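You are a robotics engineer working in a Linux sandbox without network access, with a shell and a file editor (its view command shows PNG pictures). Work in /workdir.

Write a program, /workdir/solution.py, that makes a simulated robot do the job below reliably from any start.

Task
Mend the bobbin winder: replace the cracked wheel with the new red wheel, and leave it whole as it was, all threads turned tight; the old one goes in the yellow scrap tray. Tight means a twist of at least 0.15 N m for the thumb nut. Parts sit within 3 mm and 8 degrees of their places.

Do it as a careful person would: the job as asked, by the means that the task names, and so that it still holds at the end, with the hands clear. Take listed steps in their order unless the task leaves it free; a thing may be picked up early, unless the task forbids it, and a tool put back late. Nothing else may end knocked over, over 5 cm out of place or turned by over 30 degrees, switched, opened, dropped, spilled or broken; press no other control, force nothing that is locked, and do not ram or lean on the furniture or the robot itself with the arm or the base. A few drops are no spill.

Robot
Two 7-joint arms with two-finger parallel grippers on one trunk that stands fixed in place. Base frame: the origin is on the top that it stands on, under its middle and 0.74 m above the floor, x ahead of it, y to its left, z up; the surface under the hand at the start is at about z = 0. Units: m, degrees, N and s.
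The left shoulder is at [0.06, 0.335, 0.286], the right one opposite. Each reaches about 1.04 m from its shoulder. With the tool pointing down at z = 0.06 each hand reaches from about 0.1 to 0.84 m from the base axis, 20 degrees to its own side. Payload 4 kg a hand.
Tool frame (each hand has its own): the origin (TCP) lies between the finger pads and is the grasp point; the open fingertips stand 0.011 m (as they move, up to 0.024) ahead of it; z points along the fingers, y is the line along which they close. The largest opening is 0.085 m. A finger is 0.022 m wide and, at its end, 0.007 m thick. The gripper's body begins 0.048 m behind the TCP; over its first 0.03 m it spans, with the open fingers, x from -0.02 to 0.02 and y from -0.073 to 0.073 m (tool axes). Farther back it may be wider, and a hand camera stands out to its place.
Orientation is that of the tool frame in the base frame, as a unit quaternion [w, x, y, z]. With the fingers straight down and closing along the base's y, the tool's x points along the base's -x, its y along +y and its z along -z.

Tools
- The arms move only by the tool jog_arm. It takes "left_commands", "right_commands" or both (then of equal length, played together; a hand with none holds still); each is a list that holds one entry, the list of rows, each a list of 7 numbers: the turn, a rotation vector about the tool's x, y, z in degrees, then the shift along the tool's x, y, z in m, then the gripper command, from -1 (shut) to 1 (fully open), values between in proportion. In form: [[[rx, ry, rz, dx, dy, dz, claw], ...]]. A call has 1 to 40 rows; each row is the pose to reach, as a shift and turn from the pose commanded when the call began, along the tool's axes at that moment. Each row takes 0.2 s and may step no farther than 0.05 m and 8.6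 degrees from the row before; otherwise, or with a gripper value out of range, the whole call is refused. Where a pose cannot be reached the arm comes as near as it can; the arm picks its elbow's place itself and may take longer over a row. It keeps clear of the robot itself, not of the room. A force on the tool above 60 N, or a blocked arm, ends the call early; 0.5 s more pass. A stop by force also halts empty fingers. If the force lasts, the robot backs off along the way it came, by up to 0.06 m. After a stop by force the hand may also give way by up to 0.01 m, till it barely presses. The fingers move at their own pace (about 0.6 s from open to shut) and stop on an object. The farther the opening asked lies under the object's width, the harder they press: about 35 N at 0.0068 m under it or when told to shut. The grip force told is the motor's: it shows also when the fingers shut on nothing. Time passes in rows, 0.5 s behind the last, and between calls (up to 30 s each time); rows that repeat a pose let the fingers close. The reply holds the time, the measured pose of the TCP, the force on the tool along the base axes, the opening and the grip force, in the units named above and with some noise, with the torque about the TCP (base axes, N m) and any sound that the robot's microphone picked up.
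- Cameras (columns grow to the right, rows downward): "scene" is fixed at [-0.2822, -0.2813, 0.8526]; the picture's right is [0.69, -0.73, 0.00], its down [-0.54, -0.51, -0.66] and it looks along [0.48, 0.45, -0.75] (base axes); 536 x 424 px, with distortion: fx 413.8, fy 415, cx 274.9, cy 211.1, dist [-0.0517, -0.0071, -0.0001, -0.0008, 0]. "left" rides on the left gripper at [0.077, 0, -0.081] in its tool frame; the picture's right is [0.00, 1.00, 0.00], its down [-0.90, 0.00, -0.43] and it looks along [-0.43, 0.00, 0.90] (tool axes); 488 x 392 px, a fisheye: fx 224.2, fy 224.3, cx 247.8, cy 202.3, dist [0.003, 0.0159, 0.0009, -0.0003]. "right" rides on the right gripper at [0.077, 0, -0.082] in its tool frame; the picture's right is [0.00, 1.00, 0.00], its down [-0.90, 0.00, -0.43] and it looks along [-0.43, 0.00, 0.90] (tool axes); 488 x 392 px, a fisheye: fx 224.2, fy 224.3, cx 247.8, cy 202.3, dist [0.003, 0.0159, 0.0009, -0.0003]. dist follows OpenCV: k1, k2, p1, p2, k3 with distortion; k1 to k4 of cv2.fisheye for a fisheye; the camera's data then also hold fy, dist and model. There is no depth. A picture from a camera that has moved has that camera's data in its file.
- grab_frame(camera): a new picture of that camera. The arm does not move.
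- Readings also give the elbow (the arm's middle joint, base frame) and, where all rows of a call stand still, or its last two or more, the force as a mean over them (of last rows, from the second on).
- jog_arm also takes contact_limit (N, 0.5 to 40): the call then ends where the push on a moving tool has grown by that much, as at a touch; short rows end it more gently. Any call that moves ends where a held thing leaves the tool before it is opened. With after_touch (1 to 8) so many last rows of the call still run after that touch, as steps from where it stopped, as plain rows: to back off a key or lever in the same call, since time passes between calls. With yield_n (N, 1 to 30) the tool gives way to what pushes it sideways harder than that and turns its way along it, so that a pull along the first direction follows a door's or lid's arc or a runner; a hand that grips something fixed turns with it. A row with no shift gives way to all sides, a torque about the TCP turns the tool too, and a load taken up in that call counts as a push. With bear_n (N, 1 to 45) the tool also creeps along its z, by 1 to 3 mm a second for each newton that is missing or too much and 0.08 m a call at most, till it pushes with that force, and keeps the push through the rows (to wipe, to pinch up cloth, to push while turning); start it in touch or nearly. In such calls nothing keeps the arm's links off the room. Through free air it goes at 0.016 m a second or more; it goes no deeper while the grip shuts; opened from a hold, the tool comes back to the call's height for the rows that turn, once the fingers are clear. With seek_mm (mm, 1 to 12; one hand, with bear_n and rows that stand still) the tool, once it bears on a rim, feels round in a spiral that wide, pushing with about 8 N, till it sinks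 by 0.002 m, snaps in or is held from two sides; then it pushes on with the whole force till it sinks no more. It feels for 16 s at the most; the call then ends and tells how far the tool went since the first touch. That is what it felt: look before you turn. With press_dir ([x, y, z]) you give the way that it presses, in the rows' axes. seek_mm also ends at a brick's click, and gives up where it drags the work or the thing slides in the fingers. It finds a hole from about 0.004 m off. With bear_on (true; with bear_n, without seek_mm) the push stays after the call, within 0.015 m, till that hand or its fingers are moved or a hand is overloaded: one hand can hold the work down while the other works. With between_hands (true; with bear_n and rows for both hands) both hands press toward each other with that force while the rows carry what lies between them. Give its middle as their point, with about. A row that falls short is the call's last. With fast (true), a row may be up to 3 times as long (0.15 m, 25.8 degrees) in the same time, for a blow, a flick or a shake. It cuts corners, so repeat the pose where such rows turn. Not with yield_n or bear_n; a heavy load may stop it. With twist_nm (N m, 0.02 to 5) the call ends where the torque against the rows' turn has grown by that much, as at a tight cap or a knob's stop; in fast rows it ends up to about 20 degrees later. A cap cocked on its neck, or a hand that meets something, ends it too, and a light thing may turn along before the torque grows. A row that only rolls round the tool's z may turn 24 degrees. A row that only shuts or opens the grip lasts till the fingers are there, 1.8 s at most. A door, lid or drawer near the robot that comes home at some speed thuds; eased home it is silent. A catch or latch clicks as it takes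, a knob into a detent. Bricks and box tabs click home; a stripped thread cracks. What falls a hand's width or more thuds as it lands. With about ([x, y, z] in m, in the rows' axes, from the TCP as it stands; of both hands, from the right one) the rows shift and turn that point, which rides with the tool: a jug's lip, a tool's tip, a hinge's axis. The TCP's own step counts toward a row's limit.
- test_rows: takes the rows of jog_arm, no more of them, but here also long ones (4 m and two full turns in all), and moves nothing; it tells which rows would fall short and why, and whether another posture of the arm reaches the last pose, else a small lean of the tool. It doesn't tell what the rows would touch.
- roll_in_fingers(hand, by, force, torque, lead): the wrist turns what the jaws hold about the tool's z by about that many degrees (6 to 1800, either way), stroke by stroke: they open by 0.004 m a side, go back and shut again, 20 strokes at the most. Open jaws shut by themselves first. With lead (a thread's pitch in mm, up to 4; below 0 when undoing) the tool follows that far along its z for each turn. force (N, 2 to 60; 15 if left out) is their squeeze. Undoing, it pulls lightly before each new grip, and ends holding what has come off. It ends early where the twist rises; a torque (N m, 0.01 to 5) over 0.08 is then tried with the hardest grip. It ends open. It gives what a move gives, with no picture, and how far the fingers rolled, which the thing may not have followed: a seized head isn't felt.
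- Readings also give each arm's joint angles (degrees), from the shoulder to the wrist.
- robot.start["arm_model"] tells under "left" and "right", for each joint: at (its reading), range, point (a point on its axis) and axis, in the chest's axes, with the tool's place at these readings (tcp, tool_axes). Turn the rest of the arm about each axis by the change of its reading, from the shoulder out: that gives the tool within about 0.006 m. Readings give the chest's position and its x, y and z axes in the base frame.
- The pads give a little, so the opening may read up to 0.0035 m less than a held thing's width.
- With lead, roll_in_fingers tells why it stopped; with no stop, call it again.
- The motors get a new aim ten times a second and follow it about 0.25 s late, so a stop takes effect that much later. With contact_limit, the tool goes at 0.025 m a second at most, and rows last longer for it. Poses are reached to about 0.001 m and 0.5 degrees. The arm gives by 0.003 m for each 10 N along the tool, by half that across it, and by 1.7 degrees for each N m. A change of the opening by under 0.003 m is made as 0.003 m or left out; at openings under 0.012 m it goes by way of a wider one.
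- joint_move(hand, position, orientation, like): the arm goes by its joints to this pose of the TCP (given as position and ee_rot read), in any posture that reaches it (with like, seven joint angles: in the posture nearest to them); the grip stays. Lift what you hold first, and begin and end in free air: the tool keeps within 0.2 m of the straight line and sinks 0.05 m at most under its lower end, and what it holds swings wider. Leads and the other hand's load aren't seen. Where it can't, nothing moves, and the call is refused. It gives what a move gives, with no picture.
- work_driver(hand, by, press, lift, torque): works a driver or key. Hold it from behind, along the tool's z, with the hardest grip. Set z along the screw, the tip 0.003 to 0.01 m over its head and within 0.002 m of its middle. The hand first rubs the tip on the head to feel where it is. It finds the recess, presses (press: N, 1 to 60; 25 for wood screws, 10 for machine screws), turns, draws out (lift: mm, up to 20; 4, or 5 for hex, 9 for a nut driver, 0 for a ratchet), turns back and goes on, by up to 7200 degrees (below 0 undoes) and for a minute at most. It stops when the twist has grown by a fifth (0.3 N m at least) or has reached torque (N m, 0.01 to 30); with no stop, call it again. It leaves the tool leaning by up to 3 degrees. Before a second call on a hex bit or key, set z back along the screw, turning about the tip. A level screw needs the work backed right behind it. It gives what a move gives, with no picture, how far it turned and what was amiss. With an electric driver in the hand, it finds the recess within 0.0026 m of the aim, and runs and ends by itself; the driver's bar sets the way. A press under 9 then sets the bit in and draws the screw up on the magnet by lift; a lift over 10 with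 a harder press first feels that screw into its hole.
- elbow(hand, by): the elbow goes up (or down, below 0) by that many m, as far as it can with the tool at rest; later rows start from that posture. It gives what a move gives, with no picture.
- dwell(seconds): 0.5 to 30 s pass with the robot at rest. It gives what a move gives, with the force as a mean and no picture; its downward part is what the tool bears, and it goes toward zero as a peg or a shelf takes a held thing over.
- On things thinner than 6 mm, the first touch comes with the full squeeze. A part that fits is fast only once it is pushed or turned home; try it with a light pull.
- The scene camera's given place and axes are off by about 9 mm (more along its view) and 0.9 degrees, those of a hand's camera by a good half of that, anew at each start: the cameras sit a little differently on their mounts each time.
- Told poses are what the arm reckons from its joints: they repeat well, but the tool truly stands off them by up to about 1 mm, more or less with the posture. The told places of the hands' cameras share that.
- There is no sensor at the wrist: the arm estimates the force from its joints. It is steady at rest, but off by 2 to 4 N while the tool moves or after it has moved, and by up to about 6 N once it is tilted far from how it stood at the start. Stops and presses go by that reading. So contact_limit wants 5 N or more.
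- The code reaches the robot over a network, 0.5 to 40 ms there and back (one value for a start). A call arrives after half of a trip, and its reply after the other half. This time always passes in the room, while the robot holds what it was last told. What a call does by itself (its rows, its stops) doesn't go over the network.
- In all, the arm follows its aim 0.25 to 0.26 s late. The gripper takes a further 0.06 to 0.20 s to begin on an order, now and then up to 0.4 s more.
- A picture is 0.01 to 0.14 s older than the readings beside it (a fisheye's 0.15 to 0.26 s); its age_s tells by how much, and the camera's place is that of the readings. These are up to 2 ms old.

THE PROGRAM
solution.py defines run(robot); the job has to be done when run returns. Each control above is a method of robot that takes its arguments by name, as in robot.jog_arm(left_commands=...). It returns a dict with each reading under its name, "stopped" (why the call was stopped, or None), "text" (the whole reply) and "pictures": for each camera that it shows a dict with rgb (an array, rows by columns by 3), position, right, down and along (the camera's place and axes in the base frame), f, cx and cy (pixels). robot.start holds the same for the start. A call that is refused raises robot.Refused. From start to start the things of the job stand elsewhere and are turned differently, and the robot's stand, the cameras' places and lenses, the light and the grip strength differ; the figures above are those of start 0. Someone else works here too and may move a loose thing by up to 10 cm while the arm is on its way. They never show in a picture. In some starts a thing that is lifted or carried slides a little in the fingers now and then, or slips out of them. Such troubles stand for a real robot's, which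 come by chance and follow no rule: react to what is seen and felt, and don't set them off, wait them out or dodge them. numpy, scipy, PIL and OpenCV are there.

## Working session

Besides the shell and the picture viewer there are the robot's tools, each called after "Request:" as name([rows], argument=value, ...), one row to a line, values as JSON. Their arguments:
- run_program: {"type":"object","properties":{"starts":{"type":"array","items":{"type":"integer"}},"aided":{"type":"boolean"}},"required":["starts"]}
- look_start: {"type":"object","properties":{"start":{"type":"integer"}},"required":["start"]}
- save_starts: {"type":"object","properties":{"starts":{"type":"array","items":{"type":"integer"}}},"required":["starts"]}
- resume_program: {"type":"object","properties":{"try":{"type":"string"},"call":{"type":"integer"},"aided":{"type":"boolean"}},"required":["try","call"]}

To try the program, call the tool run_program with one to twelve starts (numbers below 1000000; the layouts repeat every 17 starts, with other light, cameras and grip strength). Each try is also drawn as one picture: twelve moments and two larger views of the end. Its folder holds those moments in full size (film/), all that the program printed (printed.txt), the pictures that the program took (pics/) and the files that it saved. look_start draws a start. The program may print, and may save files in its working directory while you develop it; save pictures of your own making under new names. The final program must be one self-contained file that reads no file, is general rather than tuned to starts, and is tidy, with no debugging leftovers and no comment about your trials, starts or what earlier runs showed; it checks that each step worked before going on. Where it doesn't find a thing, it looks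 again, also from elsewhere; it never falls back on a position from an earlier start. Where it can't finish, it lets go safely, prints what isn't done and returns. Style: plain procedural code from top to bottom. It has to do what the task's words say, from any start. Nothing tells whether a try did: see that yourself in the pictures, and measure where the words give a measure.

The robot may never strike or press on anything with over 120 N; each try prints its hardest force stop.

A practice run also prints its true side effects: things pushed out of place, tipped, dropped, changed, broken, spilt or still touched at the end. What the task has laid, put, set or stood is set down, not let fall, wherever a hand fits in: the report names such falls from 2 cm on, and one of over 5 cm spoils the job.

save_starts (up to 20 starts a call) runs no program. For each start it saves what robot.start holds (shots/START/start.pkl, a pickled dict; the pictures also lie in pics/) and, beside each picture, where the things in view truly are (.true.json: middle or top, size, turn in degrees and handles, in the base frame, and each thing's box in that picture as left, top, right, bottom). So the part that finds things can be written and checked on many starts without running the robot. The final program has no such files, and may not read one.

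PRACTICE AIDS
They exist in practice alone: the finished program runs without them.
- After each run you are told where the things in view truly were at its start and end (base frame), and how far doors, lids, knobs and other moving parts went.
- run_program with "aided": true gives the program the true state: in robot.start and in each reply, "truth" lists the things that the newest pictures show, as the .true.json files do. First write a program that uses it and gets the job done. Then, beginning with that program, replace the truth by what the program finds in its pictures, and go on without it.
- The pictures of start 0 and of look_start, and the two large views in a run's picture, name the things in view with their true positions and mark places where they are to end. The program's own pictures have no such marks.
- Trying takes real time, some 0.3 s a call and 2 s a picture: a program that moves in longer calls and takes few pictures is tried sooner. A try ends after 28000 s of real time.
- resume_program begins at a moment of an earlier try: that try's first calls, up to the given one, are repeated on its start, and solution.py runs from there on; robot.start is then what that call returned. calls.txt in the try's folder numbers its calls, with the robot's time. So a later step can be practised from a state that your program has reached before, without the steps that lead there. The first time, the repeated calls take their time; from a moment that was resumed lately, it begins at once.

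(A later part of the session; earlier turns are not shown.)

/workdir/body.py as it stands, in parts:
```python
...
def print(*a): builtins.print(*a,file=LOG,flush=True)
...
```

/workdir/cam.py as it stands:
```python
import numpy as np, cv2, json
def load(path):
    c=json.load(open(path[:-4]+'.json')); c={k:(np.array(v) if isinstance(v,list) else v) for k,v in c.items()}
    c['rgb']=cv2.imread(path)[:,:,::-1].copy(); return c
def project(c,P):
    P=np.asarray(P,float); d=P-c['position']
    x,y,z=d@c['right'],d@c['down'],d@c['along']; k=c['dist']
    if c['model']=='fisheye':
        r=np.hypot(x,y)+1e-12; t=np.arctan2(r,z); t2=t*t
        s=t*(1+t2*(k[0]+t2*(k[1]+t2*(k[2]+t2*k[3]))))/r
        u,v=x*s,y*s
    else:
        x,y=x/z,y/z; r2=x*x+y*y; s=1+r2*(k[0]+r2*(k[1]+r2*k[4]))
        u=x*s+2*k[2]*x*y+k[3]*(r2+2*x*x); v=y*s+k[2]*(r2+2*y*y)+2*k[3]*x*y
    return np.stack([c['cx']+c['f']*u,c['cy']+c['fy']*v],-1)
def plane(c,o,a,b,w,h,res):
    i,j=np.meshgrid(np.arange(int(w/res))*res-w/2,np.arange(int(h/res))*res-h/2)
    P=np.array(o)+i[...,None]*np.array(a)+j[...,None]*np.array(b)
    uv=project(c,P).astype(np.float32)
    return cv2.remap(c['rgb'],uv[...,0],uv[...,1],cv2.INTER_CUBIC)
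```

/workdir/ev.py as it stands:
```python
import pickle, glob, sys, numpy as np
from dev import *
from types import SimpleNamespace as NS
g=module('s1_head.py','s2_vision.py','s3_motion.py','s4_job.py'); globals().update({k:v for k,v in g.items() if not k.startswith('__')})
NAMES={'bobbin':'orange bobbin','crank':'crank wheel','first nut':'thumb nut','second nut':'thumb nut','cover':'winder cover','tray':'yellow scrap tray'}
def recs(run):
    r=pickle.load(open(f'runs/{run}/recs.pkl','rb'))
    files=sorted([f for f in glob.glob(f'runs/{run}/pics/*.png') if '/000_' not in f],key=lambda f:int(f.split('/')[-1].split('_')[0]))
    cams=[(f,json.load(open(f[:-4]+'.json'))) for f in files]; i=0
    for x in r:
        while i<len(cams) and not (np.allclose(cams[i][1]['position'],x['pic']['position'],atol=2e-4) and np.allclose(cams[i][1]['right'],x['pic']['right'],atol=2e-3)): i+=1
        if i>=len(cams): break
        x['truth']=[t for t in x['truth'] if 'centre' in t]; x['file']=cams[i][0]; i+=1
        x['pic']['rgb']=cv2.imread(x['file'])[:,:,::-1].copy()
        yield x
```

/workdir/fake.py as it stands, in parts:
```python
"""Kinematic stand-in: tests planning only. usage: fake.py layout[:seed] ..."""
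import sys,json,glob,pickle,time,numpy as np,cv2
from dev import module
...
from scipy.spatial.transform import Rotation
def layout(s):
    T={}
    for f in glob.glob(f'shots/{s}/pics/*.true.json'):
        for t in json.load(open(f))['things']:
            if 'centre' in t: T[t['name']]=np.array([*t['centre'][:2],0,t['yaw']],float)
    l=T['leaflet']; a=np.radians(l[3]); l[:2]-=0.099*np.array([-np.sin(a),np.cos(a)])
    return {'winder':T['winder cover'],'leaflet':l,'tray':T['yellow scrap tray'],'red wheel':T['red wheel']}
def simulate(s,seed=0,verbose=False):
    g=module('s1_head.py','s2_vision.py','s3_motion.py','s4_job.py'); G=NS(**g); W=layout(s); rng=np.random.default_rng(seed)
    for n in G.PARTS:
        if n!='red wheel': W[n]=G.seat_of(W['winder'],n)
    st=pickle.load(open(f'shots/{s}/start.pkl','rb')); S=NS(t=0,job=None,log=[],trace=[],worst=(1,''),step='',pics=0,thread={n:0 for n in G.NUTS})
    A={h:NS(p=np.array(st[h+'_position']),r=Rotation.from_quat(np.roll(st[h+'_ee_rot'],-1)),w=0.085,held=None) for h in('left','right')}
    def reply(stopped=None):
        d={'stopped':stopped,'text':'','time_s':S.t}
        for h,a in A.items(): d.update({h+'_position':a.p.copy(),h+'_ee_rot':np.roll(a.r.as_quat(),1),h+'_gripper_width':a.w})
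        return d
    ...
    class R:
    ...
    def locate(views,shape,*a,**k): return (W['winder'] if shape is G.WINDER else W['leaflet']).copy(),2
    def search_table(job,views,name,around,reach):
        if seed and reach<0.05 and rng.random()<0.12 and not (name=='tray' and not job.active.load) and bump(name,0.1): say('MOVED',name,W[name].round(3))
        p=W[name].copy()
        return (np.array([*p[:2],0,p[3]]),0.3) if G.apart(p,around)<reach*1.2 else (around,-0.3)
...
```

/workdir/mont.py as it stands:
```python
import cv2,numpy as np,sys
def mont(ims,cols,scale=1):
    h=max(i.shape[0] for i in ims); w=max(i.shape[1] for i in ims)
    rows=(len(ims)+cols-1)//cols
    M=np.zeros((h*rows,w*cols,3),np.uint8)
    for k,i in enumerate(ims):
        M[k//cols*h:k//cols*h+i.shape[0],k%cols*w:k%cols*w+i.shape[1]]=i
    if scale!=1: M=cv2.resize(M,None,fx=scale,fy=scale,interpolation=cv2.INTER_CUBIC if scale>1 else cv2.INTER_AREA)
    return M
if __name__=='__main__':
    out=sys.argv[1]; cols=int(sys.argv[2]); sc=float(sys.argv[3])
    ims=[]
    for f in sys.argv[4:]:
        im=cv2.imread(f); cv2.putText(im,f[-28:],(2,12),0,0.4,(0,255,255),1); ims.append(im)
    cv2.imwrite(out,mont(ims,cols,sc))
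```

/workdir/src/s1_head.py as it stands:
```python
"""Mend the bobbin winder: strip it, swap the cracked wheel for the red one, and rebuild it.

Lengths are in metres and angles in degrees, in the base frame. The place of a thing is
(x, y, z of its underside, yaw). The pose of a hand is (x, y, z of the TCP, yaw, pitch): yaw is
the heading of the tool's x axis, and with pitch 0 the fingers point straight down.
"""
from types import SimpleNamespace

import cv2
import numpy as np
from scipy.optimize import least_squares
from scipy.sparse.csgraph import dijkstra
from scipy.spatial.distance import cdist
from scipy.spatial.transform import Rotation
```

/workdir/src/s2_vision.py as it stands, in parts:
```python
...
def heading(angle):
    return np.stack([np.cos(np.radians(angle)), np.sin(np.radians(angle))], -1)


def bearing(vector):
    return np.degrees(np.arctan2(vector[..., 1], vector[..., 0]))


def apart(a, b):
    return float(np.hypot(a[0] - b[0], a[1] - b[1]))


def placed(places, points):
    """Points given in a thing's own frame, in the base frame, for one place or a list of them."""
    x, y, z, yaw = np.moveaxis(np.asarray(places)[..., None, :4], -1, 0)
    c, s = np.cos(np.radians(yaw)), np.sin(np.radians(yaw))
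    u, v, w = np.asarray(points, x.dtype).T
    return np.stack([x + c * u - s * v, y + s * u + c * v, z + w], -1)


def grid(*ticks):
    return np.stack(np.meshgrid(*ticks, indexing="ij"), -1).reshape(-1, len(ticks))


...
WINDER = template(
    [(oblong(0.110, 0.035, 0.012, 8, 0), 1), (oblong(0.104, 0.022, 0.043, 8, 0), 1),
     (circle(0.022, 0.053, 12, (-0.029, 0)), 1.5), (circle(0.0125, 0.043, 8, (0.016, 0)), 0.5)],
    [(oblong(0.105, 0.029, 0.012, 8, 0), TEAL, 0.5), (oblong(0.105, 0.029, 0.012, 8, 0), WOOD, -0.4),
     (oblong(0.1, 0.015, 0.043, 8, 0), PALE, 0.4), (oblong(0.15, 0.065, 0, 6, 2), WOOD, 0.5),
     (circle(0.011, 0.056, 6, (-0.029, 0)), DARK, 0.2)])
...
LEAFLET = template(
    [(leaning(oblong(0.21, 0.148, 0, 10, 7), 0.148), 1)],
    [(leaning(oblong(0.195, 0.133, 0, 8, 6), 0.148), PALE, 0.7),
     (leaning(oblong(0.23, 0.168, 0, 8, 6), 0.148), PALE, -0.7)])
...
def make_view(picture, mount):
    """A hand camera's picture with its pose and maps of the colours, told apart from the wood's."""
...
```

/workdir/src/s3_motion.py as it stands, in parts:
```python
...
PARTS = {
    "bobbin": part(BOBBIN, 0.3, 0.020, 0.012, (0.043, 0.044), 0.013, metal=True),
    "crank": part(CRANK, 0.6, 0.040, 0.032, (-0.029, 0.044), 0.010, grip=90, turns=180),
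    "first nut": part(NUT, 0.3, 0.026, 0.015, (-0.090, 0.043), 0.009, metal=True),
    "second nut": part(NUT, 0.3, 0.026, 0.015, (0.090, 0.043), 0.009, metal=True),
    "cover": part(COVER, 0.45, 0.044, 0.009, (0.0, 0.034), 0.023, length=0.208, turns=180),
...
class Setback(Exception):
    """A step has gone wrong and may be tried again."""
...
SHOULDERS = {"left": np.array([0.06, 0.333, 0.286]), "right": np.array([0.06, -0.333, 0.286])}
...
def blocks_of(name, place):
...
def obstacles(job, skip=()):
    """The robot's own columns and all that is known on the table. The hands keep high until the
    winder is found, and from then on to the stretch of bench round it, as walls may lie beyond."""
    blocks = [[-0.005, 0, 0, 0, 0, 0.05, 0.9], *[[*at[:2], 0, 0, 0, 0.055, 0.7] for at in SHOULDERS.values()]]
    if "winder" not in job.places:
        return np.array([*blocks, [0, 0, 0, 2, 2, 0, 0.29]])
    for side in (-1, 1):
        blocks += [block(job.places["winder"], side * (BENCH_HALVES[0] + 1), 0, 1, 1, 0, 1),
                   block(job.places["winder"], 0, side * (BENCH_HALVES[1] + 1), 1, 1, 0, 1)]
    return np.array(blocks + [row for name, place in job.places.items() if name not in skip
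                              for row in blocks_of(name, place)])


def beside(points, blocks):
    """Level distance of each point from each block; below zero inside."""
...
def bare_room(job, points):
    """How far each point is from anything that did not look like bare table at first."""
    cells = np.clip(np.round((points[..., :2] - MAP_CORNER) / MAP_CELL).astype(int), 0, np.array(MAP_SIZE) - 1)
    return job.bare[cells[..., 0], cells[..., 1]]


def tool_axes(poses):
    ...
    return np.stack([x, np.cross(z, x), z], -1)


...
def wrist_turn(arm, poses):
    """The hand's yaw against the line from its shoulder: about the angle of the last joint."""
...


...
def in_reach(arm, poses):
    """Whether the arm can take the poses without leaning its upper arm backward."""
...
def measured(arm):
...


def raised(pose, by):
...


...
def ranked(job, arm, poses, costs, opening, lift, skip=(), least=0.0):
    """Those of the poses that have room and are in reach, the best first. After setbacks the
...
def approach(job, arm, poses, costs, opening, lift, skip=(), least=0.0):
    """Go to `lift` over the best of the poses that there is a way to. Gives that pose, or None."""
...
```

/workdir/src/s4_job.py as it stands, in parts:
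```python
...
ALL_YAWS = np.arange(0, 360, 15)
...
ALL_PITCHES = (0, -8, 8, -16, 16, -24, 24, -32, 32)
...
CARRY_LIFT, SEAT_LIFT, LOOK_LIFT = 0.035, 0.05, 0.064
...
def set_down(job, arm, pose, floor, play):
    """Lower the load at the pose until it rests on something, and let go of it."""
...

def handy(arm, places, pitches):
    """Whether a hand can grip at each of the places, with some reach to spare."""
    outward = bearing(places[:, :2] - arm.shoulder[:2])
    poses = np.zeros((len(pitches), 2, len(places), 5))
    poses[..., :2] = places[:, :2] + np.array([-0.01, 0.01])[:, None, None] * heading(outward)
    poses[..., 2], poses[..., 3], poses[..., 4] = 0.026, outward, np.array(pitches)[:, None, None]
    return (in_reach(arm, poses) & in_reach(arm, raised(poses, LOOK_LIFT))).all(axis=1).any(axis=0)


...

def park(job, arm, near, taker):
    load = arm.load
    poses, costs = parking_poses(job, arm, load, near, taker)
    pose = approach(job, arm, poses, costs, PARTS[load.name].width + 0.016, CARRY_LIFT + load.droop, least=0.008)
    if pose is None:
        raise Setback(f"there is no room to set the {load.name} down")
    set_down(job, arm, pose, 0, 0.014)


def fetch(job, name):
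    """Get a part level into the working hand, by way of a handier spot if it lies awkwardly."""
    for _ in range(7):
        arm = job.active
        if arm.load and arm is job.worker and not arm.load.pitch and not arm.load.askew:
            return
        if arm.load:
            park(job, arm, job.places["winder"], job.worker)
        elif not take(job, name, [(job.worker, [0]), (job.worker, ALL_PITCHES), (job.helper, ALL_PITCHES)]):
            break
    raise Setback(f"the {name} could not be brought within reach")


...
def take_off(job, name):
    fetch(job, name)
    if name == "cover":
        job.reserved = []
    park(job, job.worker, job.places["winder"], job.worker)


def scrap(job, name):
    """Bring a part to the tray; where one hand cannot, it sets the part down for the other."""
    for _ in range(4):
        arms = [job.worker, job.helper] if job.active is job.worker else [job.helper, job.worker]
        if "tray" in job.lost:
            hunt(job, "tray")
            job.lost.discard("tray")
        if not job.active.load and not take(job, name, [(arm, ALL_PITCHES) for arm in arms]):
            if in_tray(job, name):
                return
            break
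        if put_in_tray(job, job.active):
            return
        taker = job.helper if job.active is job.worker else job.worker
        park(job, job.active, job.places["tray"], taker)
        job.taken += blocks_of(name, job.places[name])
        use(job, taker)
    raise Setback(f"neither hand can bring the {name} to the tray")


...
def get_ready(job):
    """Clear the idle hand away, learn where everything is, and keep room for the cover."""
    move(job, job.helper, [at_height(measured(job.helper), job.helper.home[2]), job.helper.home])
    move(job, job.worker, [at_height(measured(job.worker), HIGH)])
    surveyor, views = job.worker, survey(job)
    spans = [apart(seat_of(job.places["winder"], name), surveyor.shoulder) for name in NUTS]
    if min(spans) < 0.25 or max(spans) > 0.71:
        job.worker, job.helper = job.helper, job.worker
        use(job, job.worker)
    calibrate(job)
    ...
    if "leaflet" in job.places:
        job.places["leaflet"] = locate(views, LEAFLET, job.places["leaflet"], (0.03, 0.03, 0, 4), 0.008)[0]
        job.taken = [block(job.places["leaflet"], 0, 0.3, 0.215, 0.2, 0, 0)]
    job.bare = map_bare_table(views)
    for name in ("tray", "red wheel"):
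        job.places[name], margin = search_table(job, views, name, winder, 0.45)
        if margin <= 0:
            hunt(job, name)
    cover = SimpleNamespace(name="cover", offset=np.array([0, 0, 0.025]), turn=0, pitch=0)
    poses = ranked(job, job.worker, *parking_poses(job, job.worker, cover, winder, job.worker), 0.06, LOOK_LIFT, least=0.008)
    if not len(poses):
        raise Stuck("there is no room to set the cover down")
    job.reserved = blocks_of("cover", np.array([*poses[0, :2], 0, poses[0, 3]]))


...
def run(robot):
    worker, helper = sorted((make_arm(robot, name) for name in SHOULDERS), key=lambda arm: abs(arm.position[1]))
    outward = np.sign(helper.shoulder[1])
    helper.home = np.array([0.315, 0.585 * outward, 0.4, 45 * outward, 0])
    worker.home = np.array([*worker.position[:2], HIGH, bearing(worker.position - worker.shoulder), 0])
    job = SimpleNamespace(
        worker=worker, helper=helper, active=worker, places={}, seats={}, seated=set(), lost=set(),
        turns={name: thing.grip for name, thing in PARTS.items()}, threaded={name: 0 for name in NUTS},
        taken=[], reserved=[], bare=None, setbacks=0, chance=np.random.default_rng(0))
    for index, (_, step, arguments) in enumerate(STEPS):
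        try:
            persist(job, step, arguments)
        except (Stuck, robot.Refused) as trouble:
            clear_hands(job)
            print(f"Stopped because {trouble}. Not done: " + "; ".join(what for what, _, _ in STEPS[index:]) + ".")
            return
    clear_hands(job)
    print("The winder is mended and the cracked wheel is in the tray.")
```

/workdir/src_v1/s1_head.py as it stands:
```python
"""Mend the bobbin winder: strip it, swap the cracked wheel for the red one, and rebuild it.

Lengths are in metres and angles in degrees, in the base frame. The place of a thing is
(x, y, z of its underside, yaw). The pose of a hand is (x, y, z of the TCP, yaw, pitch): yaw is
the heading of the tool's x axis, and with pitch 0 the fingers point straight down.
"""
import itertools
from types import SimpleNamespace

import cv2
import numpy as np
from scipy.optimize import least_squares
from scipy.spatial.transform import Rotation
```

View /workdir/v/m.png

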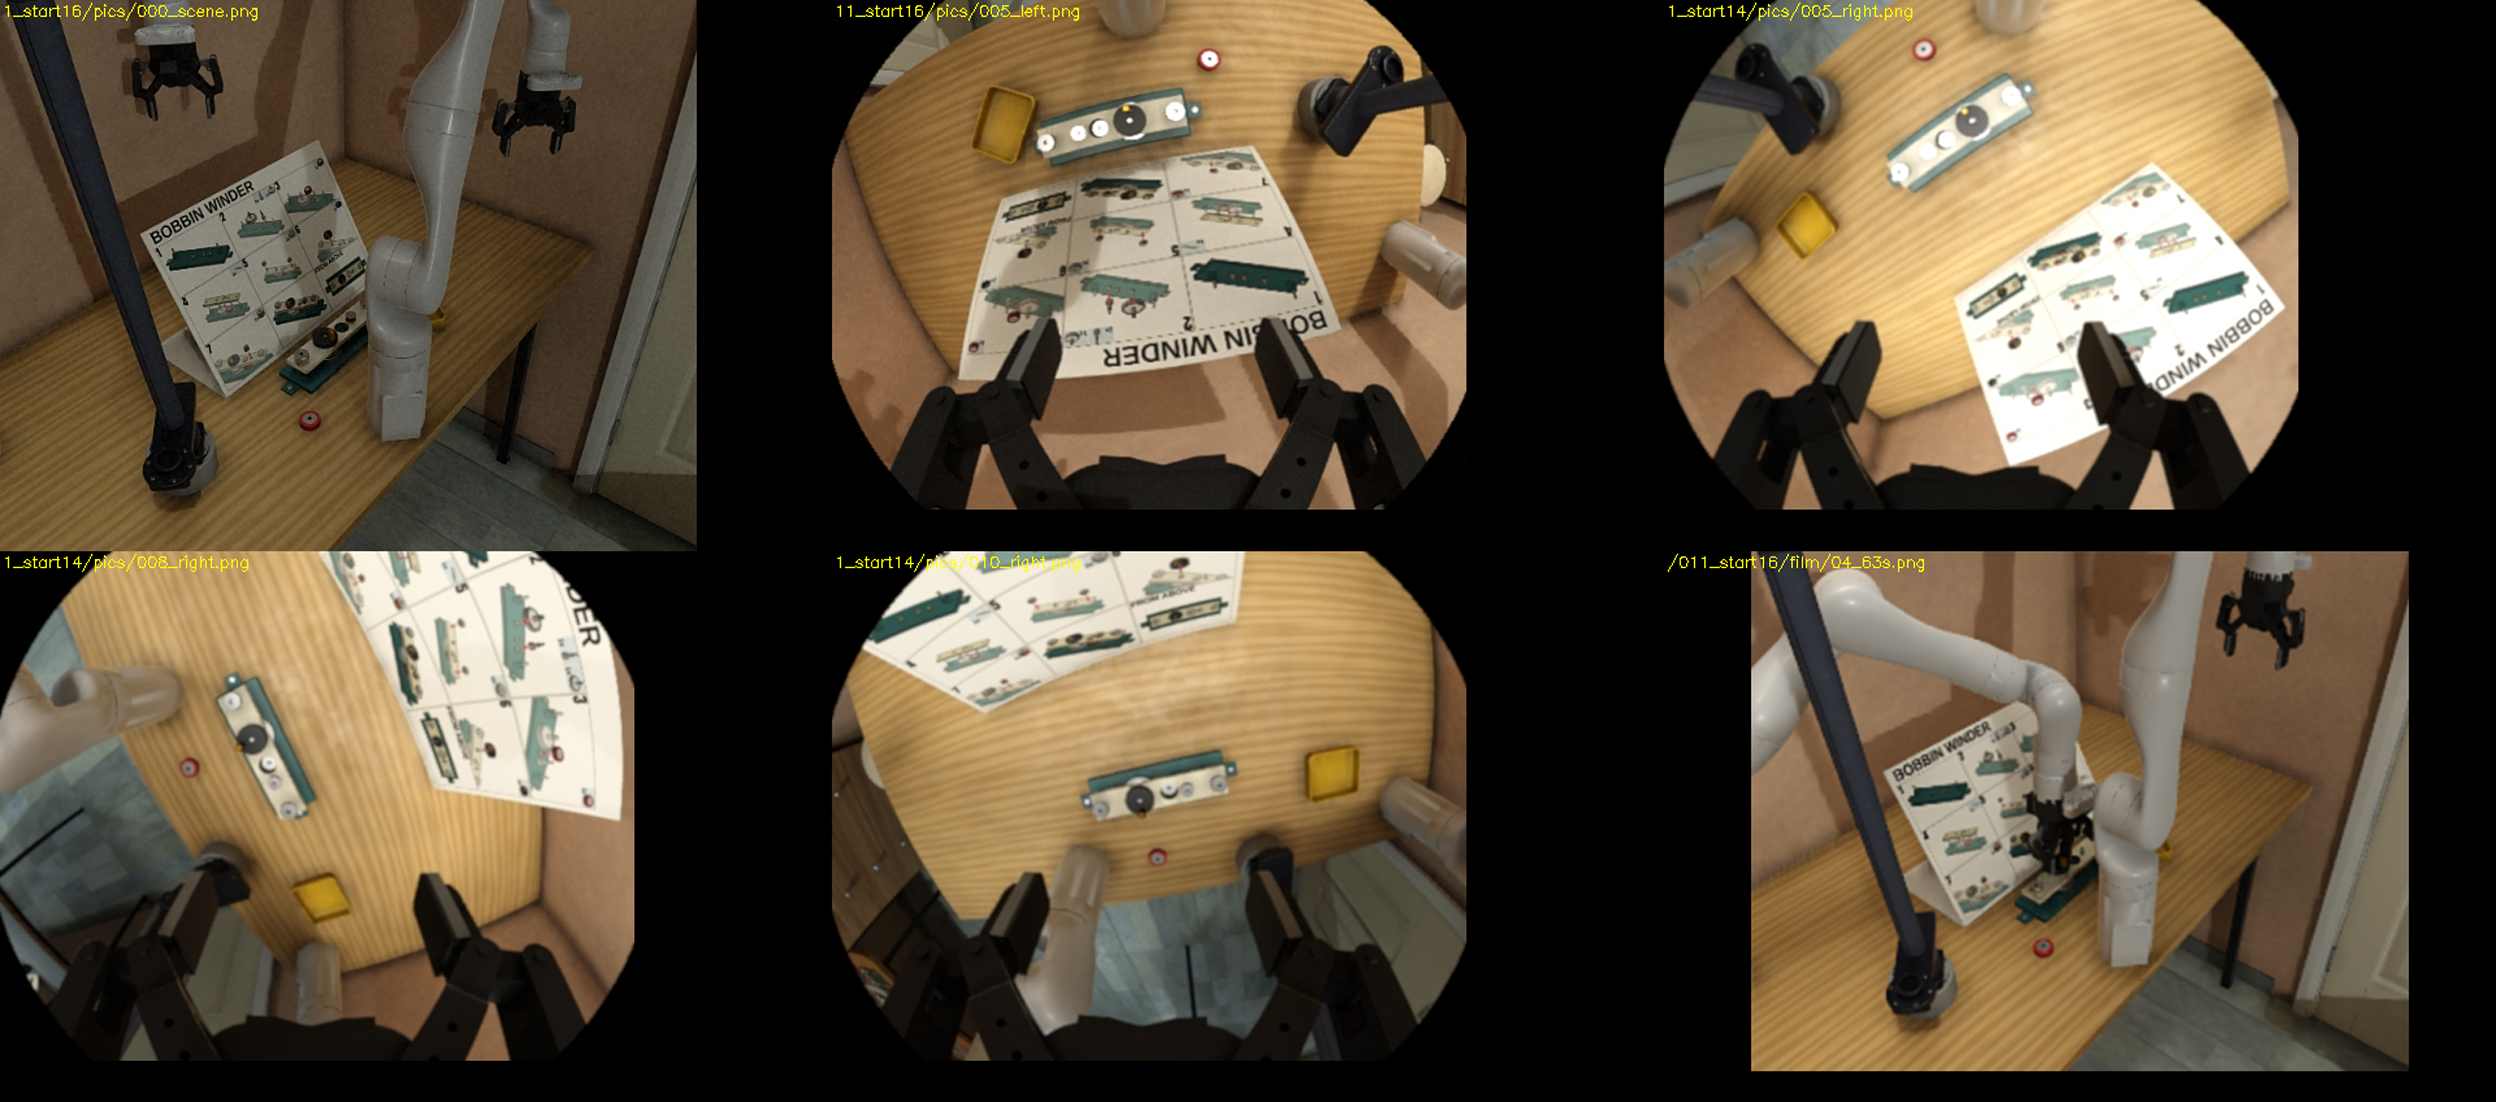

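```bash
cd /workdir; python3 - <<'E'
from cam import *
from scipy.optimize import least_squares
obs=[('runs/011_start16/pics/000_scene.png',[(137,315),(31,8)]),('runs/011_start16/pics/005_left.png',[(410,79),(483,68)]),('runs/011_start14/pics/005_right.png',[(93,83),(3,62)])]
C=[(load(f),p) for f,p in obs]
def res(q):
    z=np.linspace(0,1,2000); P=np.column_stack([q[0]+q[2]*z,q[1]+q[3]*z,z])
    return [np.linalg.norm(project(c,P)-p,axis=1).min() for c,ps in C for p in ps]
r=least_squares(res,[0,0,-0.3,0]); print(r.x,r.fun)
# bracket ends
def tri(o):
    f=lambda P:np.concatenate([project(c,P)-p for c,p in o]); r=least_squares(f,[0,0,0.1]); return r.x.round(3),r.fun.round(1)
print(tri([(C[0][0],(129,360)),(C[1][0],(424,47))]), tri([(C[0][0],(138,297)),(C[1][0],(391,113))]))
E
```

```text
[ 0.02165999 -0.00452907 -0.18994872 -0.0089999 ] [13.96089129  1.96299618  0.46826639  4.16389576  1.9848876   8.84444336]
(array([-0.078, -0.015,  0.11 ]), array([-1.5, -0.5, -1.1, -1.2])) (array([ 0.073, -0.01 ,  0.118]), array([-7.5, -3. , -4.7, -5.2]))
```

```bash
cd /workdir; cat > rep.py <<'E'
class Edit:
    def __init__(s,p): s.p='/workdir/src/'+p; s.s=open(s.p).read()
    def __call__(s,a,b):
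        assert s.s.count(a)==1,(s.s.count(a),a); s.s=s.s.replace(a,b); open(s.p,'w').write(s.s)
    def between(s,a,b,new):
        i=s.s.index(a); j=s.s.index(b,i); s.s=s.s[:i]+new+s.s[j:]; open(s.p,'w').write(s.s)
E
python3 - <<'E'
from rep import Edit
e=Edit('s3_motion.py')
e("    blocks = [[-0.005, 0, 0, 0, 0, 0.05, 0.9], *[[*at[:2], 0, 0, 0, 0.055, 0.7] for at in SHOULDERS.values()]]\n",
"""    mast = [[0, 0, 0, 0, 0, 0.05, 0.1], [-0.02, -0.005, 0, 0.06, 0, 0.03, 0.9]]
    blocks = mast + [[*shoulder[:2], 0, 0, 0, 0.055, 0.7] for shoulder in SHOULDERS.values()]
""")
e=Edit('s4_job.py')
e.between('def handy(','def fetch(','''def lean_needed(arm, places, pitches):
    """The least of the pitches with which a hand can grip at each place, with reach to spare."""
    outward, pitches = bearing(places[:, :2] - arm.shoulder[:2]), np.array(pitches)[:, None]
    poses = np.zeros((2, len(pitches), len(places), 5))
    poses[..., :2] = places[:, :2] + np.array([-0.01, 0.01])[:, None, None, None] * heading(outward)
    poses[..., 2], poses[..., 3], poses[..., 4] = 0.026, outward, pitches
    reached = (in_reach(arm, poses) & in_reach(arm, raised(poses, LOOK_LIFT))).all(axis=0)
    return np.where(reached, abs(pitches), np.inf).min(axis=0)


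def parking_poses(job, arm, load, taker):
    """Poses that set a load on bare table in the taker's reach, and their costs. The working hand
    wants it near its seat, and the helping hand near the tray."""
    thing, winder = PARTS[load.name], job.places["winder"]
    ticks = np.arange(-0.36, 0.361, 0.015)
    places = grid(winder[0] + ticks, winder[1] + ticks, [0], winder[3] + ALL_YAWS)
    leans = lean_needed(taker, places, [0] if taker is job.worker else ALL_PITCHES[:7])
    usable = np.isfinite(leans) & (bare_room(job, places) > thing.width / 2 + 0.015)
    if taker is arm:
        usable &= np.isfinite(lean_needed(arm, places, [load.pitch, -load.pitch]))
    places, leans, rims = places[usable], leans[usable], placed(places[usable], thing.rim)
    kept = [row for name, rows in job.reserved.items() if name != load.name for row in rows]
    blocks = np.vstack([obstacles(job), *job.taken, *kept])
    room = np.minimum(bare_room(job, rims), beside(rims, blocks).min(axis=-1)).min(axis=-1)
    poses = np.column_stack([places - [0, 0, 0, load.turn], np.full(len(places), load.pitch)])
    poses[:, :3] -= tool_axes(poses) @ load.offset
    near = job.seats[load.name] if taker is job.worker else job.places["tray"]
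    costs = (8 * np.hypot(*(places[:, :2] - near[:2]).T) - 60 * np.minimum(room, 0.032) + leans / 30
             + 20 * np.maximum(0, 0.03 - places[:, 0]) + abs(wrist_turn(arm, poses) - wrist_turn(arm, measured(arm))) / 300)
    return poses[room > 0.015], costs[room > 0.015]


def reserve(job, name, taker):
    """Keep the best spot for a part free of the parts that come off before it."""
    load = SimpleNamespace(name=name, offset=np.array([0, 0, 0.025]), turn=0, pitch=0)
    poses, costs = parking_poses(job, job.worker, load, taker)
    for pose in ranked(job, job.worker, poses, costs, PARTS[name].width + 0.016, LOOK_LIFT, least=0.008)[:1]:
        job.reserved[name] = blocks_of(name, np.array([*pose[:2], 0, pose[3]]))


def park(job, arm, taker):
    load = arm.load
    poses, costs = parking_poses(job, arm, load, taker)
    pose = approach(job, arm, poses, costs, PARTS[load.name].width + 0.016, CARRY_LIFT + load.droop, least=0.008)
    if pose is None:
        raise Setback(f"there is no room to set the {load.name} down")
    set_down(job, arm, pose, 0, 0.014)
    job.reserved.pop(load.name, None)


''')
import re
e.s=e.s.replace('park(job, arm, job.places["winder"], ','park(job, arm, ').replace('park(job, job.active, job.places["tray"], taker)','park(job, job.active, taker)')
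e('''    if name == "cover":
        job.reserved = []
    park(job, job.worker, job.places["winder"], job.worker)''','''    park(job, job.worker, job.worker)''')
e.between('    cover = SimpleNamespace(name="cover"','\n\nSTEPS','''    if np.isinf(lean_needed(job.worker, job.places["tray"][None], [0, 16, -16])[0]):
        reserve(job, "cracked wheel", job.helper)
    reserve(job, "cover", job.worker)
''')
e('reserved=[]','reserved={}')
e('and keep room for the cover.','and keep room for what needs it.')
e('''    usable = np.isfinite(leans) & (bare_room(job, places) > thing.width / 2 + 0.015)
    if taker is arm:
        usable &= np.isfinite(lean_needed(arm, places, [load.pitch, -load.pitch]))
''','''    usable = np.isfinite(leans) & (bare_room(job, places) > thing.width / 2 + 0.015)
''')
e('arm.load and park(job, arm, arm)','arm.load and park(job, arm, job.worker)')
E
cat > fa.sh <<'E'
#!/bin/bash
# fa.sh seed : all layouts offline
python3 fake.py $(for i in 0 1 2 3 4 5 6 7 8; do echo $i:$1; done) > v/a.txt 2>&1 &
python3 fake.py $(for i in 9 10 11 12 13 14 15 16; do echo $i:$1; done) > v/b.txt 2>&1; wait
cat v/a.txt v/b.txt | cut -c1-${W:-200}
python3 mont.py v/m.png 6 0.6 v/f_{0,1,2,3,4,5,6,7,8,9,10,11,12,13,14,15,16}_$1.png
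E
chmod +x fa.sh; sed -i 's/^import sys,json/import os; os.environ["OMP_NUM_THREADS"]=os.environ["OPENBLAS_NUM_THREADS"]="1"\nimport sys,json/; s/^def layout/np.set_printoptions(suppress=True)\ndef layout/' fake.py; ./fa.sh 0
```

```text
0 0 OK t 607 cpu 3/7 pics 19 gap (0.0022, 'scrap', [0.147, -0.136, 0.029, 45.0, -7.0]) downs ['rbob', 'rcra', 'rfir', 'rsec', 'rcov', 'rcra']
1 0 OK t 637 cpu 3/9 pics 20 gap (0.0025, 'scrap', [0.421, -0.499, 0.029, 15.0, 0.0]) downs ['lbob', 'lcra', 'lfir', 'lsec', 'lcov', 'lcra', 'rcra']
2 0 OK t 621 cpu 3/6 pics 19 gap (0.0018, 'scrap', [0.364, -0.373, 0.029, -60.0, 14.0]) downs ['lbob', 'lcra', 'lfir', 'lsec', 'lcov', 'lcra']
3 0 OK t 608 cpu 3/7 pics 19 gap (0.0022, 'scrap', [0.147, -0.136, 0.029, 45.0, -7.0]) downs ['rbob', 'rcra', 'rfir', 'rsec', 'rcov', 'rcra']
4 0 OK t 609 cpu 3/6 pics 19 gap (0.0039, 'scrap', [0.196, -0.365, 0.03, -45.0, -0.0]) downs ['lbob', 'lcra', 'lfir', 'lsec', 'lcov', 'lcra']
5 0 OK t 615 cpu 3/6 pics 19 gap (0.0022, 'scrap', [0.386, -0.333, 0.029, -60.0, 7.0]) downs ['lbob', 'lcra', 'lfir', 'lsec', 'lcov', 'lcra']
6 0 OK t 647 cpu 3/9 pics 20 gap (0.0025, 'scrap', [0.421, -0.499, 0.029, 15.0, 0.0]) downs ['lbob', 'lcra', 'lfir', 'lsec', 'lcov', 'lcra', 'rcra']
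7 0 OK t 636 cpu 3/9 pics 20 gap (0.0025, 'scrap', [0.421, -0.499, 0.029, 15.0, -0.0]) downs ['lbob', 'lcra', 'lfir', 'lsec', 'lcov', 'lcra', 'rcra']
8 0 OK t 635 cpu 3/9 pics 20 gap (0.0025, 'scrap', [0.421, -0.499, 0.029, 15.0, 0.0]) downs ['lbob', 'lcra', 'lfir', 'lsec', 'lcov', 'lcra', 'rcra']
9 0 OK t 635 cpu 3/9 pics 20 gap (0.0025, 'scrap', [0.421, -0.499, 0.029, 15.0, 0.0]) downs ['lbob', 'lcra', 'lfir', 'lsec', 'lcov', 'lcra', 'rcra']
10 0 OK t 609 cpu 3/7 pics 19 gap (0.0039, 'scrap', [0.233, -0.113, 0.03, 105.0, 0.0]) downs ['rbob', 'rcra', 'rfir', 'rsec', 'rcov', 'rcra']
11 0 OK t 678 cpu 3/9 pics 21 gap (0.0028, 'scrap', [0.426, -0.494, 0.031, 45.0, -16.0]) downs ['lbob', 'lcra', 'lfir', 'lsec', 'lcov', 'lcra', 'rcra', 'lred']
12 0 OK t 643 cpu 3/9 pics 20 gap (0.0025, 'scrap', [0.421, -0.499, 0.029, 15.0, 0.0]) downs ['lbob', 'lcra', 'lfir', 'lsec', 'lcov', 'lcra', 'rcra']
13 0 OK t 642 cpu 3/9 pics 20 gap (0.0025, 'scrap', [0.421, -0.499, 0.029, 15.0, -0.0]) downs ['lbob', 'lcra', 'lfir', 'lsec', 'lcov', 'lcra', 'rcra']
14 0 OK t 609 cpu 3/7 pics 19 gap (0.0022, 'scrap', [0.147, -0.136, 0.029, 45.0, -7.0]) downs ['rbob', 'rcra', 'rfir', 'rsec', 'rcov', 'rcra']
15 0 OK t 610 cpu 3/7 pics 19 gap (0.0018, 'scrap', [0.286, -0.41, 0.029, 255.0, 14.0]) downs ['lbob', 'lcra', 'lfir', 'lsec', 'lcov', 'lcra']
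16 0 OK t 636 cpu 2/6 pics 19 gap (0.0018, 'scrap', [0.309, -0.403, 0.029, -75.0, 14.0]) downs ['lbob', 'lcra', 'lfir', 'lsec', 'lcov', 'lcra']
```

View /workdir/v/m.png

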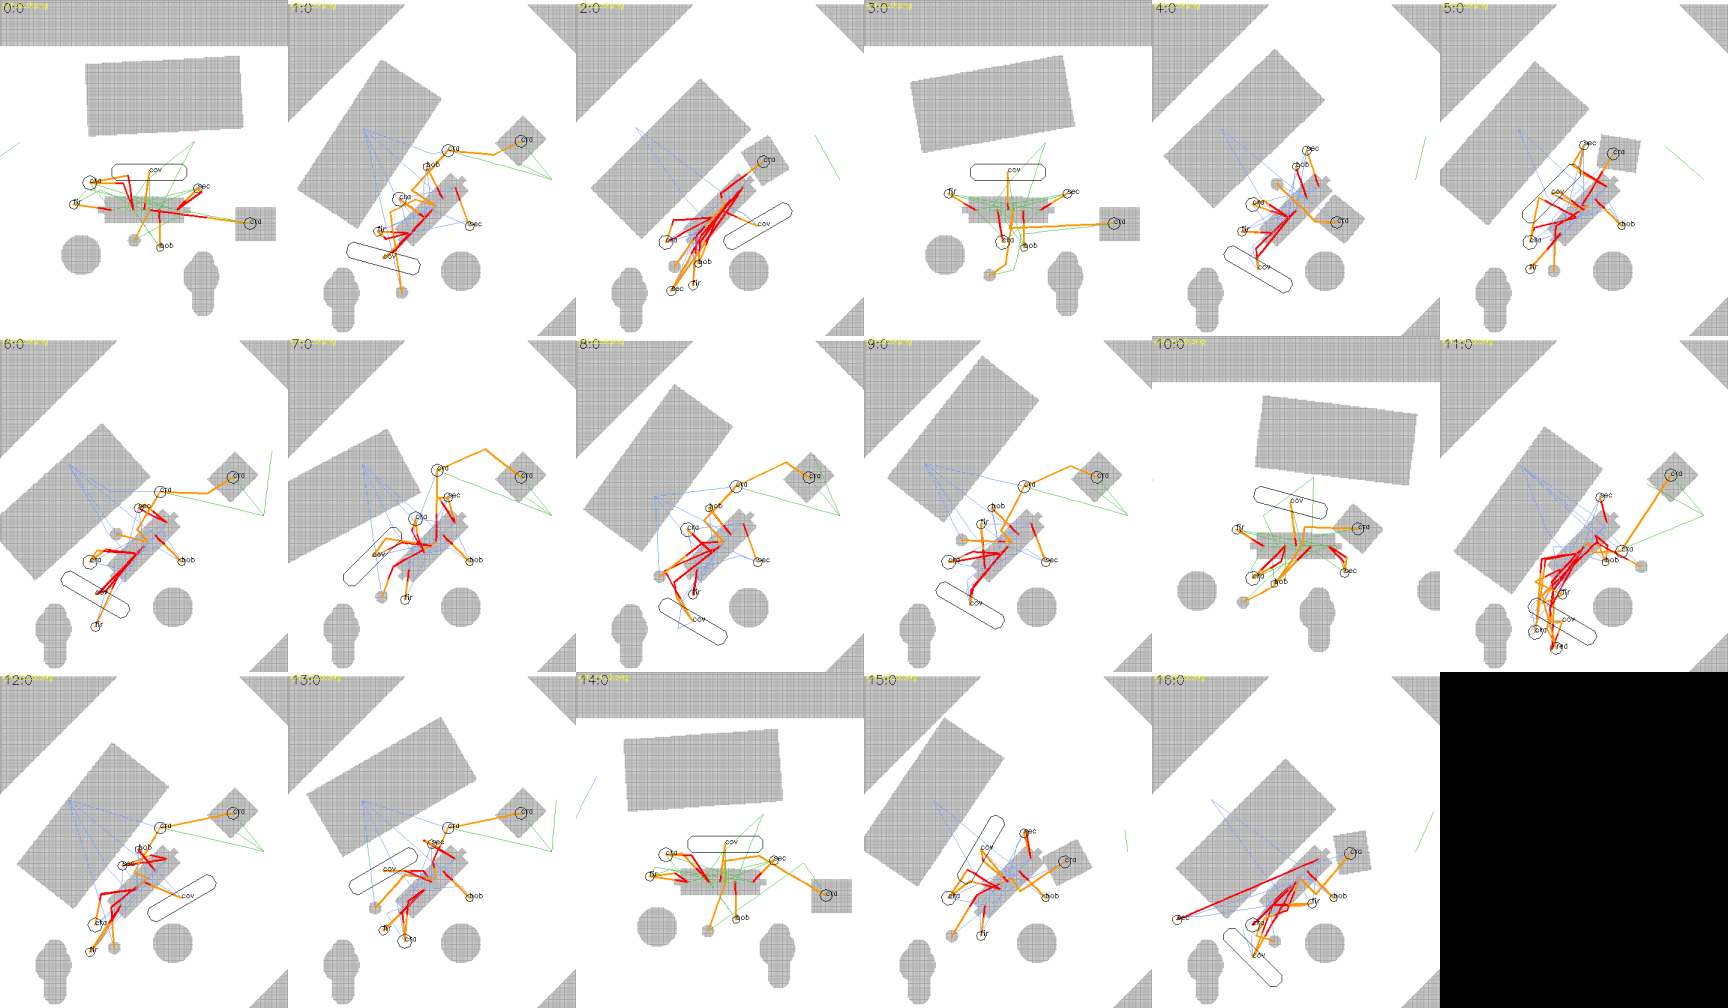

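```bash
cd /workdir; for s in 1 2; do W=170 ./fa.sh $s | sed 's/ downs.*//'; done
```

```text
0 1 OK t 659 cpu 4/10 pics 29 gap (0.0022, 'scrap', [0.147, -0.136, 0.029, 45.0, -7.0])
1 1 OK t 656 cpu 4/10 pics 23 gap (0.0039, 'scrap', [0.421, -0.499, 0.03, 15.0, 0.0])
2 1 OK t 632 cpu 3/7 pics 22 gap (0.0018, 'scrap', [0.364, -0.373, 0.029, -60.0, 14.0])
3 1 OK t 608 cpu 3/7 pics 19 gap (0.0022, 'scrap', [0.147, -0.136, 0.029, 45.0, -7.0])
4 1 OK t 609 cpu 3/6 pics 19 gap (0.0039, 'scrap', [0.196, -0.365, 0.03, -45.0, -0.0])
5 1 OK t 615 cpu 3/6 pics 19 gap (0.0022, 'scrap', [0.386, -0.333, 0.029, -60.0, 7.0])
6 1 OK t 647 cpu 3/9 pics 20 gap (0.0025, 'scrap', [0.421, -0.499, 0.029, 15.0, 0.0])
7 1 OK t 677 cpu 4/11 pics 27 gap (0.0039, 'scrap', [0.421, -0.499, 0.03, 15.0, -0.0])
8 1 OK t 646 cpu 4/10 pics 23 gap (0.0025, 'scrap', [0.421, -0.499, 0.029, 15.0, 0.0])
9 1 OK t 644 cpu 4/10 pics 23 gap (0.0025, 'scrap', [0.421, -0.499, 0.029, 15.0, 0.0])
10 1 OK t 609 cpu 3/7 pics 19 gap (0.0039, 'scrap', [0.233, -0.113, 0.03, 105.0, 0.0])
11 1 OK t 737 cpu 4/11 pics 29 gap (0.0028, 'scrap', [0.426, -0.494, 0.031, 45.0, -16.0])
12 1 OK t 679 cpu 4/10 pics 24 gap (0.0025, 'scrap', [0.421, -0.499, 0.029, 15.0, 0.0])
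13 1 OK t 642 cpu 3/9 pics 20 gap (0.0025, 'scrap', [0.421, -0.499, 0.029, 15.0, -0.0])
14 1 OK t 632 cpu 4/9 pics 23 gap (0.0022, 'scrap', [0.147, -0.136, 0.029, 45.0, -7.0])
15 1 OK t 610 cpu 3/7 pics 19 gap (0.0018, 'scrap', [0.286, -0.41, 0.029, 255.0, 14.0])
16 1 OK t 666 cpu 3/8 pics 25 gap (0.0018, 'scrap', [0.309, -0.403, 0.029, -75.0, 14.0])
0 2 OK t 642 cpu 4/9 pics 26 gap (0.0025, 'scrap', [0.054, -0.126, 0.03, 30.0, -15.0])
1 2 OK t 779 cpu 6/15 pics 47 gap (-0.0077, 'put_back', [0.085, -0.071, 0.027, 253.099, -24.0])
     SETBACK put_back ('cover',) the cover was not between the fingers
     SETBACK put_back ('cover',) the cover was not between the fingers
     SETBACK put_back ('cover',) the cover was not between the fingers
2 2 OK t 637 cpu 3/7 pics 22 gap (0.0018, 'scrap', [0.364, -0.373, 0.029, -60.0, 14.0])
3 2 OK t 640 cpu 4/10 pics 28 gap (0.0022, 'scrap', [0.166, -0.125, 0.029, 15.0, -7.0])
4 2 OK t 633 cpu 4/8 pics 25 gap (0.0038, 'put_back', [0.148, -0.143, 0.027, -66.168, -0.0])
5 2 OK t 684 cpu 4/9 pics 27 gap (-0.0033, 'put_back', [0.331, -0.28, 0.028, 14.793, -24.0])
6 2 OK t 696 cpu 4/11 pics 30 gap (0.0038, 'scrap', [0.398, -0.494, 0.036, 49.097, 0.0])
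7 2 FAIL t 448 cpu 5/13 pics 40 gap (0.0025, 'scrap', [0.421, -0.499, 0.029, 15.0, -0.0])
     MOVED cover [  0.221  -0.013   0.    -59.531]
     SETBACK put_back ('cover',) the cover is not where it was
     SETBACK put_back ('cover',) the cover could not be brought within reach
     SETBACK put_back ('cover',) the cover could not be brought within reach
     SETBACK put_back ('cover',) the cover could not be brought within reach
     SETBACK put_back ('cover',) the cover could not be brought within reach
     SETBACK put_back ('cover',) the cover could not be brought within reach
     SETBACK put_back ('cover',) the cover could not be brought within reach
     SETBACK put_back ('cover',) the cover could not be brought within reach
     SETBACK put_back ('cover',) the cover could not be brought within reach
     SETBACK put_back ('cover',) the cover could not be brought within reach
     Stopped because the cover could not be brought within reach. Not done: fit the cover; fit the first nut; fit the second nut; fit the crank; fit the bobbin.
8 2 OK t 648 cpu 4/10 pics 23 gap (0.0025, 'scrap', [0.421, -0.499, 0.029, 15.0, 0.0])
9 2 OK t 663 cpu 4/11 pics 26 gap (0.0023, 'put_back', [0.077, -0.144, 0.035, -63.432, -0.0])
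10 2 OK t 621 cpu 3/7 pics 23 gap (0.0018, 'scrap', [0.215, -0.207, 0.029, -0.0, -14.0])
11 2 OK t 701 cpu 3/10 pics 24 gap (0.0039, 'scrap', [0.421, -0.499, 0.03, 15.0, 0.0])
12 2 OK t 678 cpu 4/11 pics 26 gap (0.0039, 'scrap', [0.421, -0.499, 0.03, 15.0, 0.0])
13 2 OK t 682 cpu 5/12 pics 30 gap (0.0039, 'scrap', [0.343, -0.559, 0.03, 270.0, 0.0])
14 2 OK t 641 cpu 4/9 pics 25 gap (0.0022, 'scrap', [0.147, -0.136, 0.029, 45.0, -7.0])
15 2 OK t 657 cpu 4/9 pics 28 gap (0.0018, 'scrap', [0.286, -0.41, 0.029, 255.0, 14.0])
16 2 FAIL t 557 cpu 4/10 pics 41 gap (-0.0004, 'put_back', [0.198, -0.156, 0.027, 225.198, -0.0])
     SLIP first nut [    0.2      -0.154     0.    -3311.332]
     SETBACK put_back ('first nut',) the first nut slipped out of the fingers
     SETBACK put_back ('first nut',) the first nut is caught
     SETBACK put_back ('first nut',) the first nut is caught
     SETBACK put_back ('first nut',) the first nut is caught
     SETBACK put_back ('first nut',) the first nut is caught
     SETBACK put_back ('first nut',) the first nut is caught
     SETBACK put_back ('first nut',) the first nut is caught
     SETBACK put_back ('first nut',) the first nut is caught
     SETBACK put_back ('first nut',) the first nut is caught
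     SETBACK put_back ('first nut',) the first nut is caught
     Stopped because the first nut is caught. Not done: fit the first nut; fit the second nut; fit the crank; fit the bobbin.
```

```bash
cd /workdir; cat > t11.py <<'E'
import os; os.environ["OMP_NUM_THREADS"]=os.environ["OPENBLAS_NUM_THREADS"]="1"
from ev import *
from fake import layout
for run in [r.split('/')[-1] for r in sorted(glob.glob(sys.argv[1])) if glob.glob(r+'/recs.pkl')]:
    W=layout(int(run.split('start')[1])%17); R=[]
    for x in recs(run):
        R.append(x)
        if 'uses' in x: break
    V=[make_view(x['pic'],np.zeros(6)) for x in R[:3]]
    p,s=locate(V, WINDER, (0.3, 0, 0, 0), (0.3, 0.6, 0, 180), 0.018)
    q,f=locate(V, WINDER, (0.3, 0, 0, 0), (0.3, 0.6, 0, 180), 0.018,lambda P:np.hypot(*(P[:,:2]-W['winder'][:2]).T)>0.13)
    r,flip=locate(V, WINDER, p+[0,0,0,180], (0.04, 0.04, 0, 10), 0.018)
    l,ls=locate(V, LEAFLET, p, (0.4, 0.4, 0, 90), 0.03)
    out=[run,'winder %.2f d%.0f false %.2f flip %.2f leaflet %.2f d%.0f'%(s,1000*apart(p,W['winder']),f,flip,ls,1000*apart(l,W['leaflet']))]
    if 'uses' in R[-1]:
        u=R[-1]['uses'][0]; V=[make_view(x['pic'],u['mount']) for x in R[:3]]; job=NS(places={k:v for k,v in u['places'].items() if k not in('tray','red wheel')})
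        for n in('tray','red wheel'):
            a,m=search_table(job,V,n,p,0.45); out.append('%s %.2f d%.0f'%(n,m,1000*apart(a,W[n])))
    print(*out,flush=True)
E
python3 t11.py 'runs/010_*' > v/a.txt & python3 t11.py 'runs/011_*'; wait; cat v/a.txt
```

```text
011_start1 winder 1.51 d10 false 1.11 flip 1.42 leaflet 0.97 d9 tray 0.57 d6 red wheel 0.17 d4
011_start10 winder 1.91 d5 false 1.13 flip 1.71 leaflet 0.75 d9 tray 0.60 d4 red wheel 0.45 d1
011_start11 winder 1.82 d15 false 1.14 flip 1.73 leaflet 0.96 d10 tray 0.52 d7 red wheel 0.53 d5
011_start12 winder 1.69 d12 false 1.10 flip 1.61 leaflet 0.89 d8
011_start14 winder 1.78 d5 false 1.05 flip 1.51 leaflet 0.89 d2 tray 0.50 d4 red wheel 0.36 d2
011_start16 winder 1.80 d3 false 1.08 flip 1.68 leaflet 1.13 d2 tray 0.49 d3 red wheel 0.22 d3
011_start2 winder 1.62 d5 false 1.06 flip 1.54 leaflet 1.00 d9 tray 0.53 d7 red wheel 0.26 d4
011_start4 winder 1.75 d2 false 1.15 flip 1.64 leaflet 1.02 d5 tray 0.60 d3 red wheel 0.29 d1
011_start5 winder 1.79 d0 false 1.13 flip 1.66 leaflet 1.06 d1 tray 0.51 d6 red wheel 0.13 d5
011_start6 winder 1.73 d7 false 1.11 flip 1.59 leaflet 0.94 d9 tray 0.52 d6 red wheel 0.31 d1
011_start7 winder 1.89 d0 false 1.10 flip 1.71 leaflet 1.02 d2 tray 0.53 d7 red wheel 0.24 d3
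011_start8 winder 1.75 d1 false 1.11 flip 1.63 leaflet 0.94 d3 tray 0.52 d3 red wheel 0.25 d2
010_start1 winder 1.49 d10 false 1.07 flip 1.41 leaflet 0.98 d10 tray 0.57 d7 red wheel 0.17 d4
010_start11 winder 1.82 d15 false 1.13 flip 1.73 leaflet 0.98 d11 tray 0.53 d8 red wheel 0.51 d4
010_start2 winder 1.61 d5 false 1.07 flip 1.54 leaflet 1.00 d9 tray 0.51 d4 red wheel 0.25 d4
010_start3 winder 1.89 d4 false 1.21 flip 1.64 leaflet 0.90 d2 tray 0.56 d3 red wheel 0.49 d3
```

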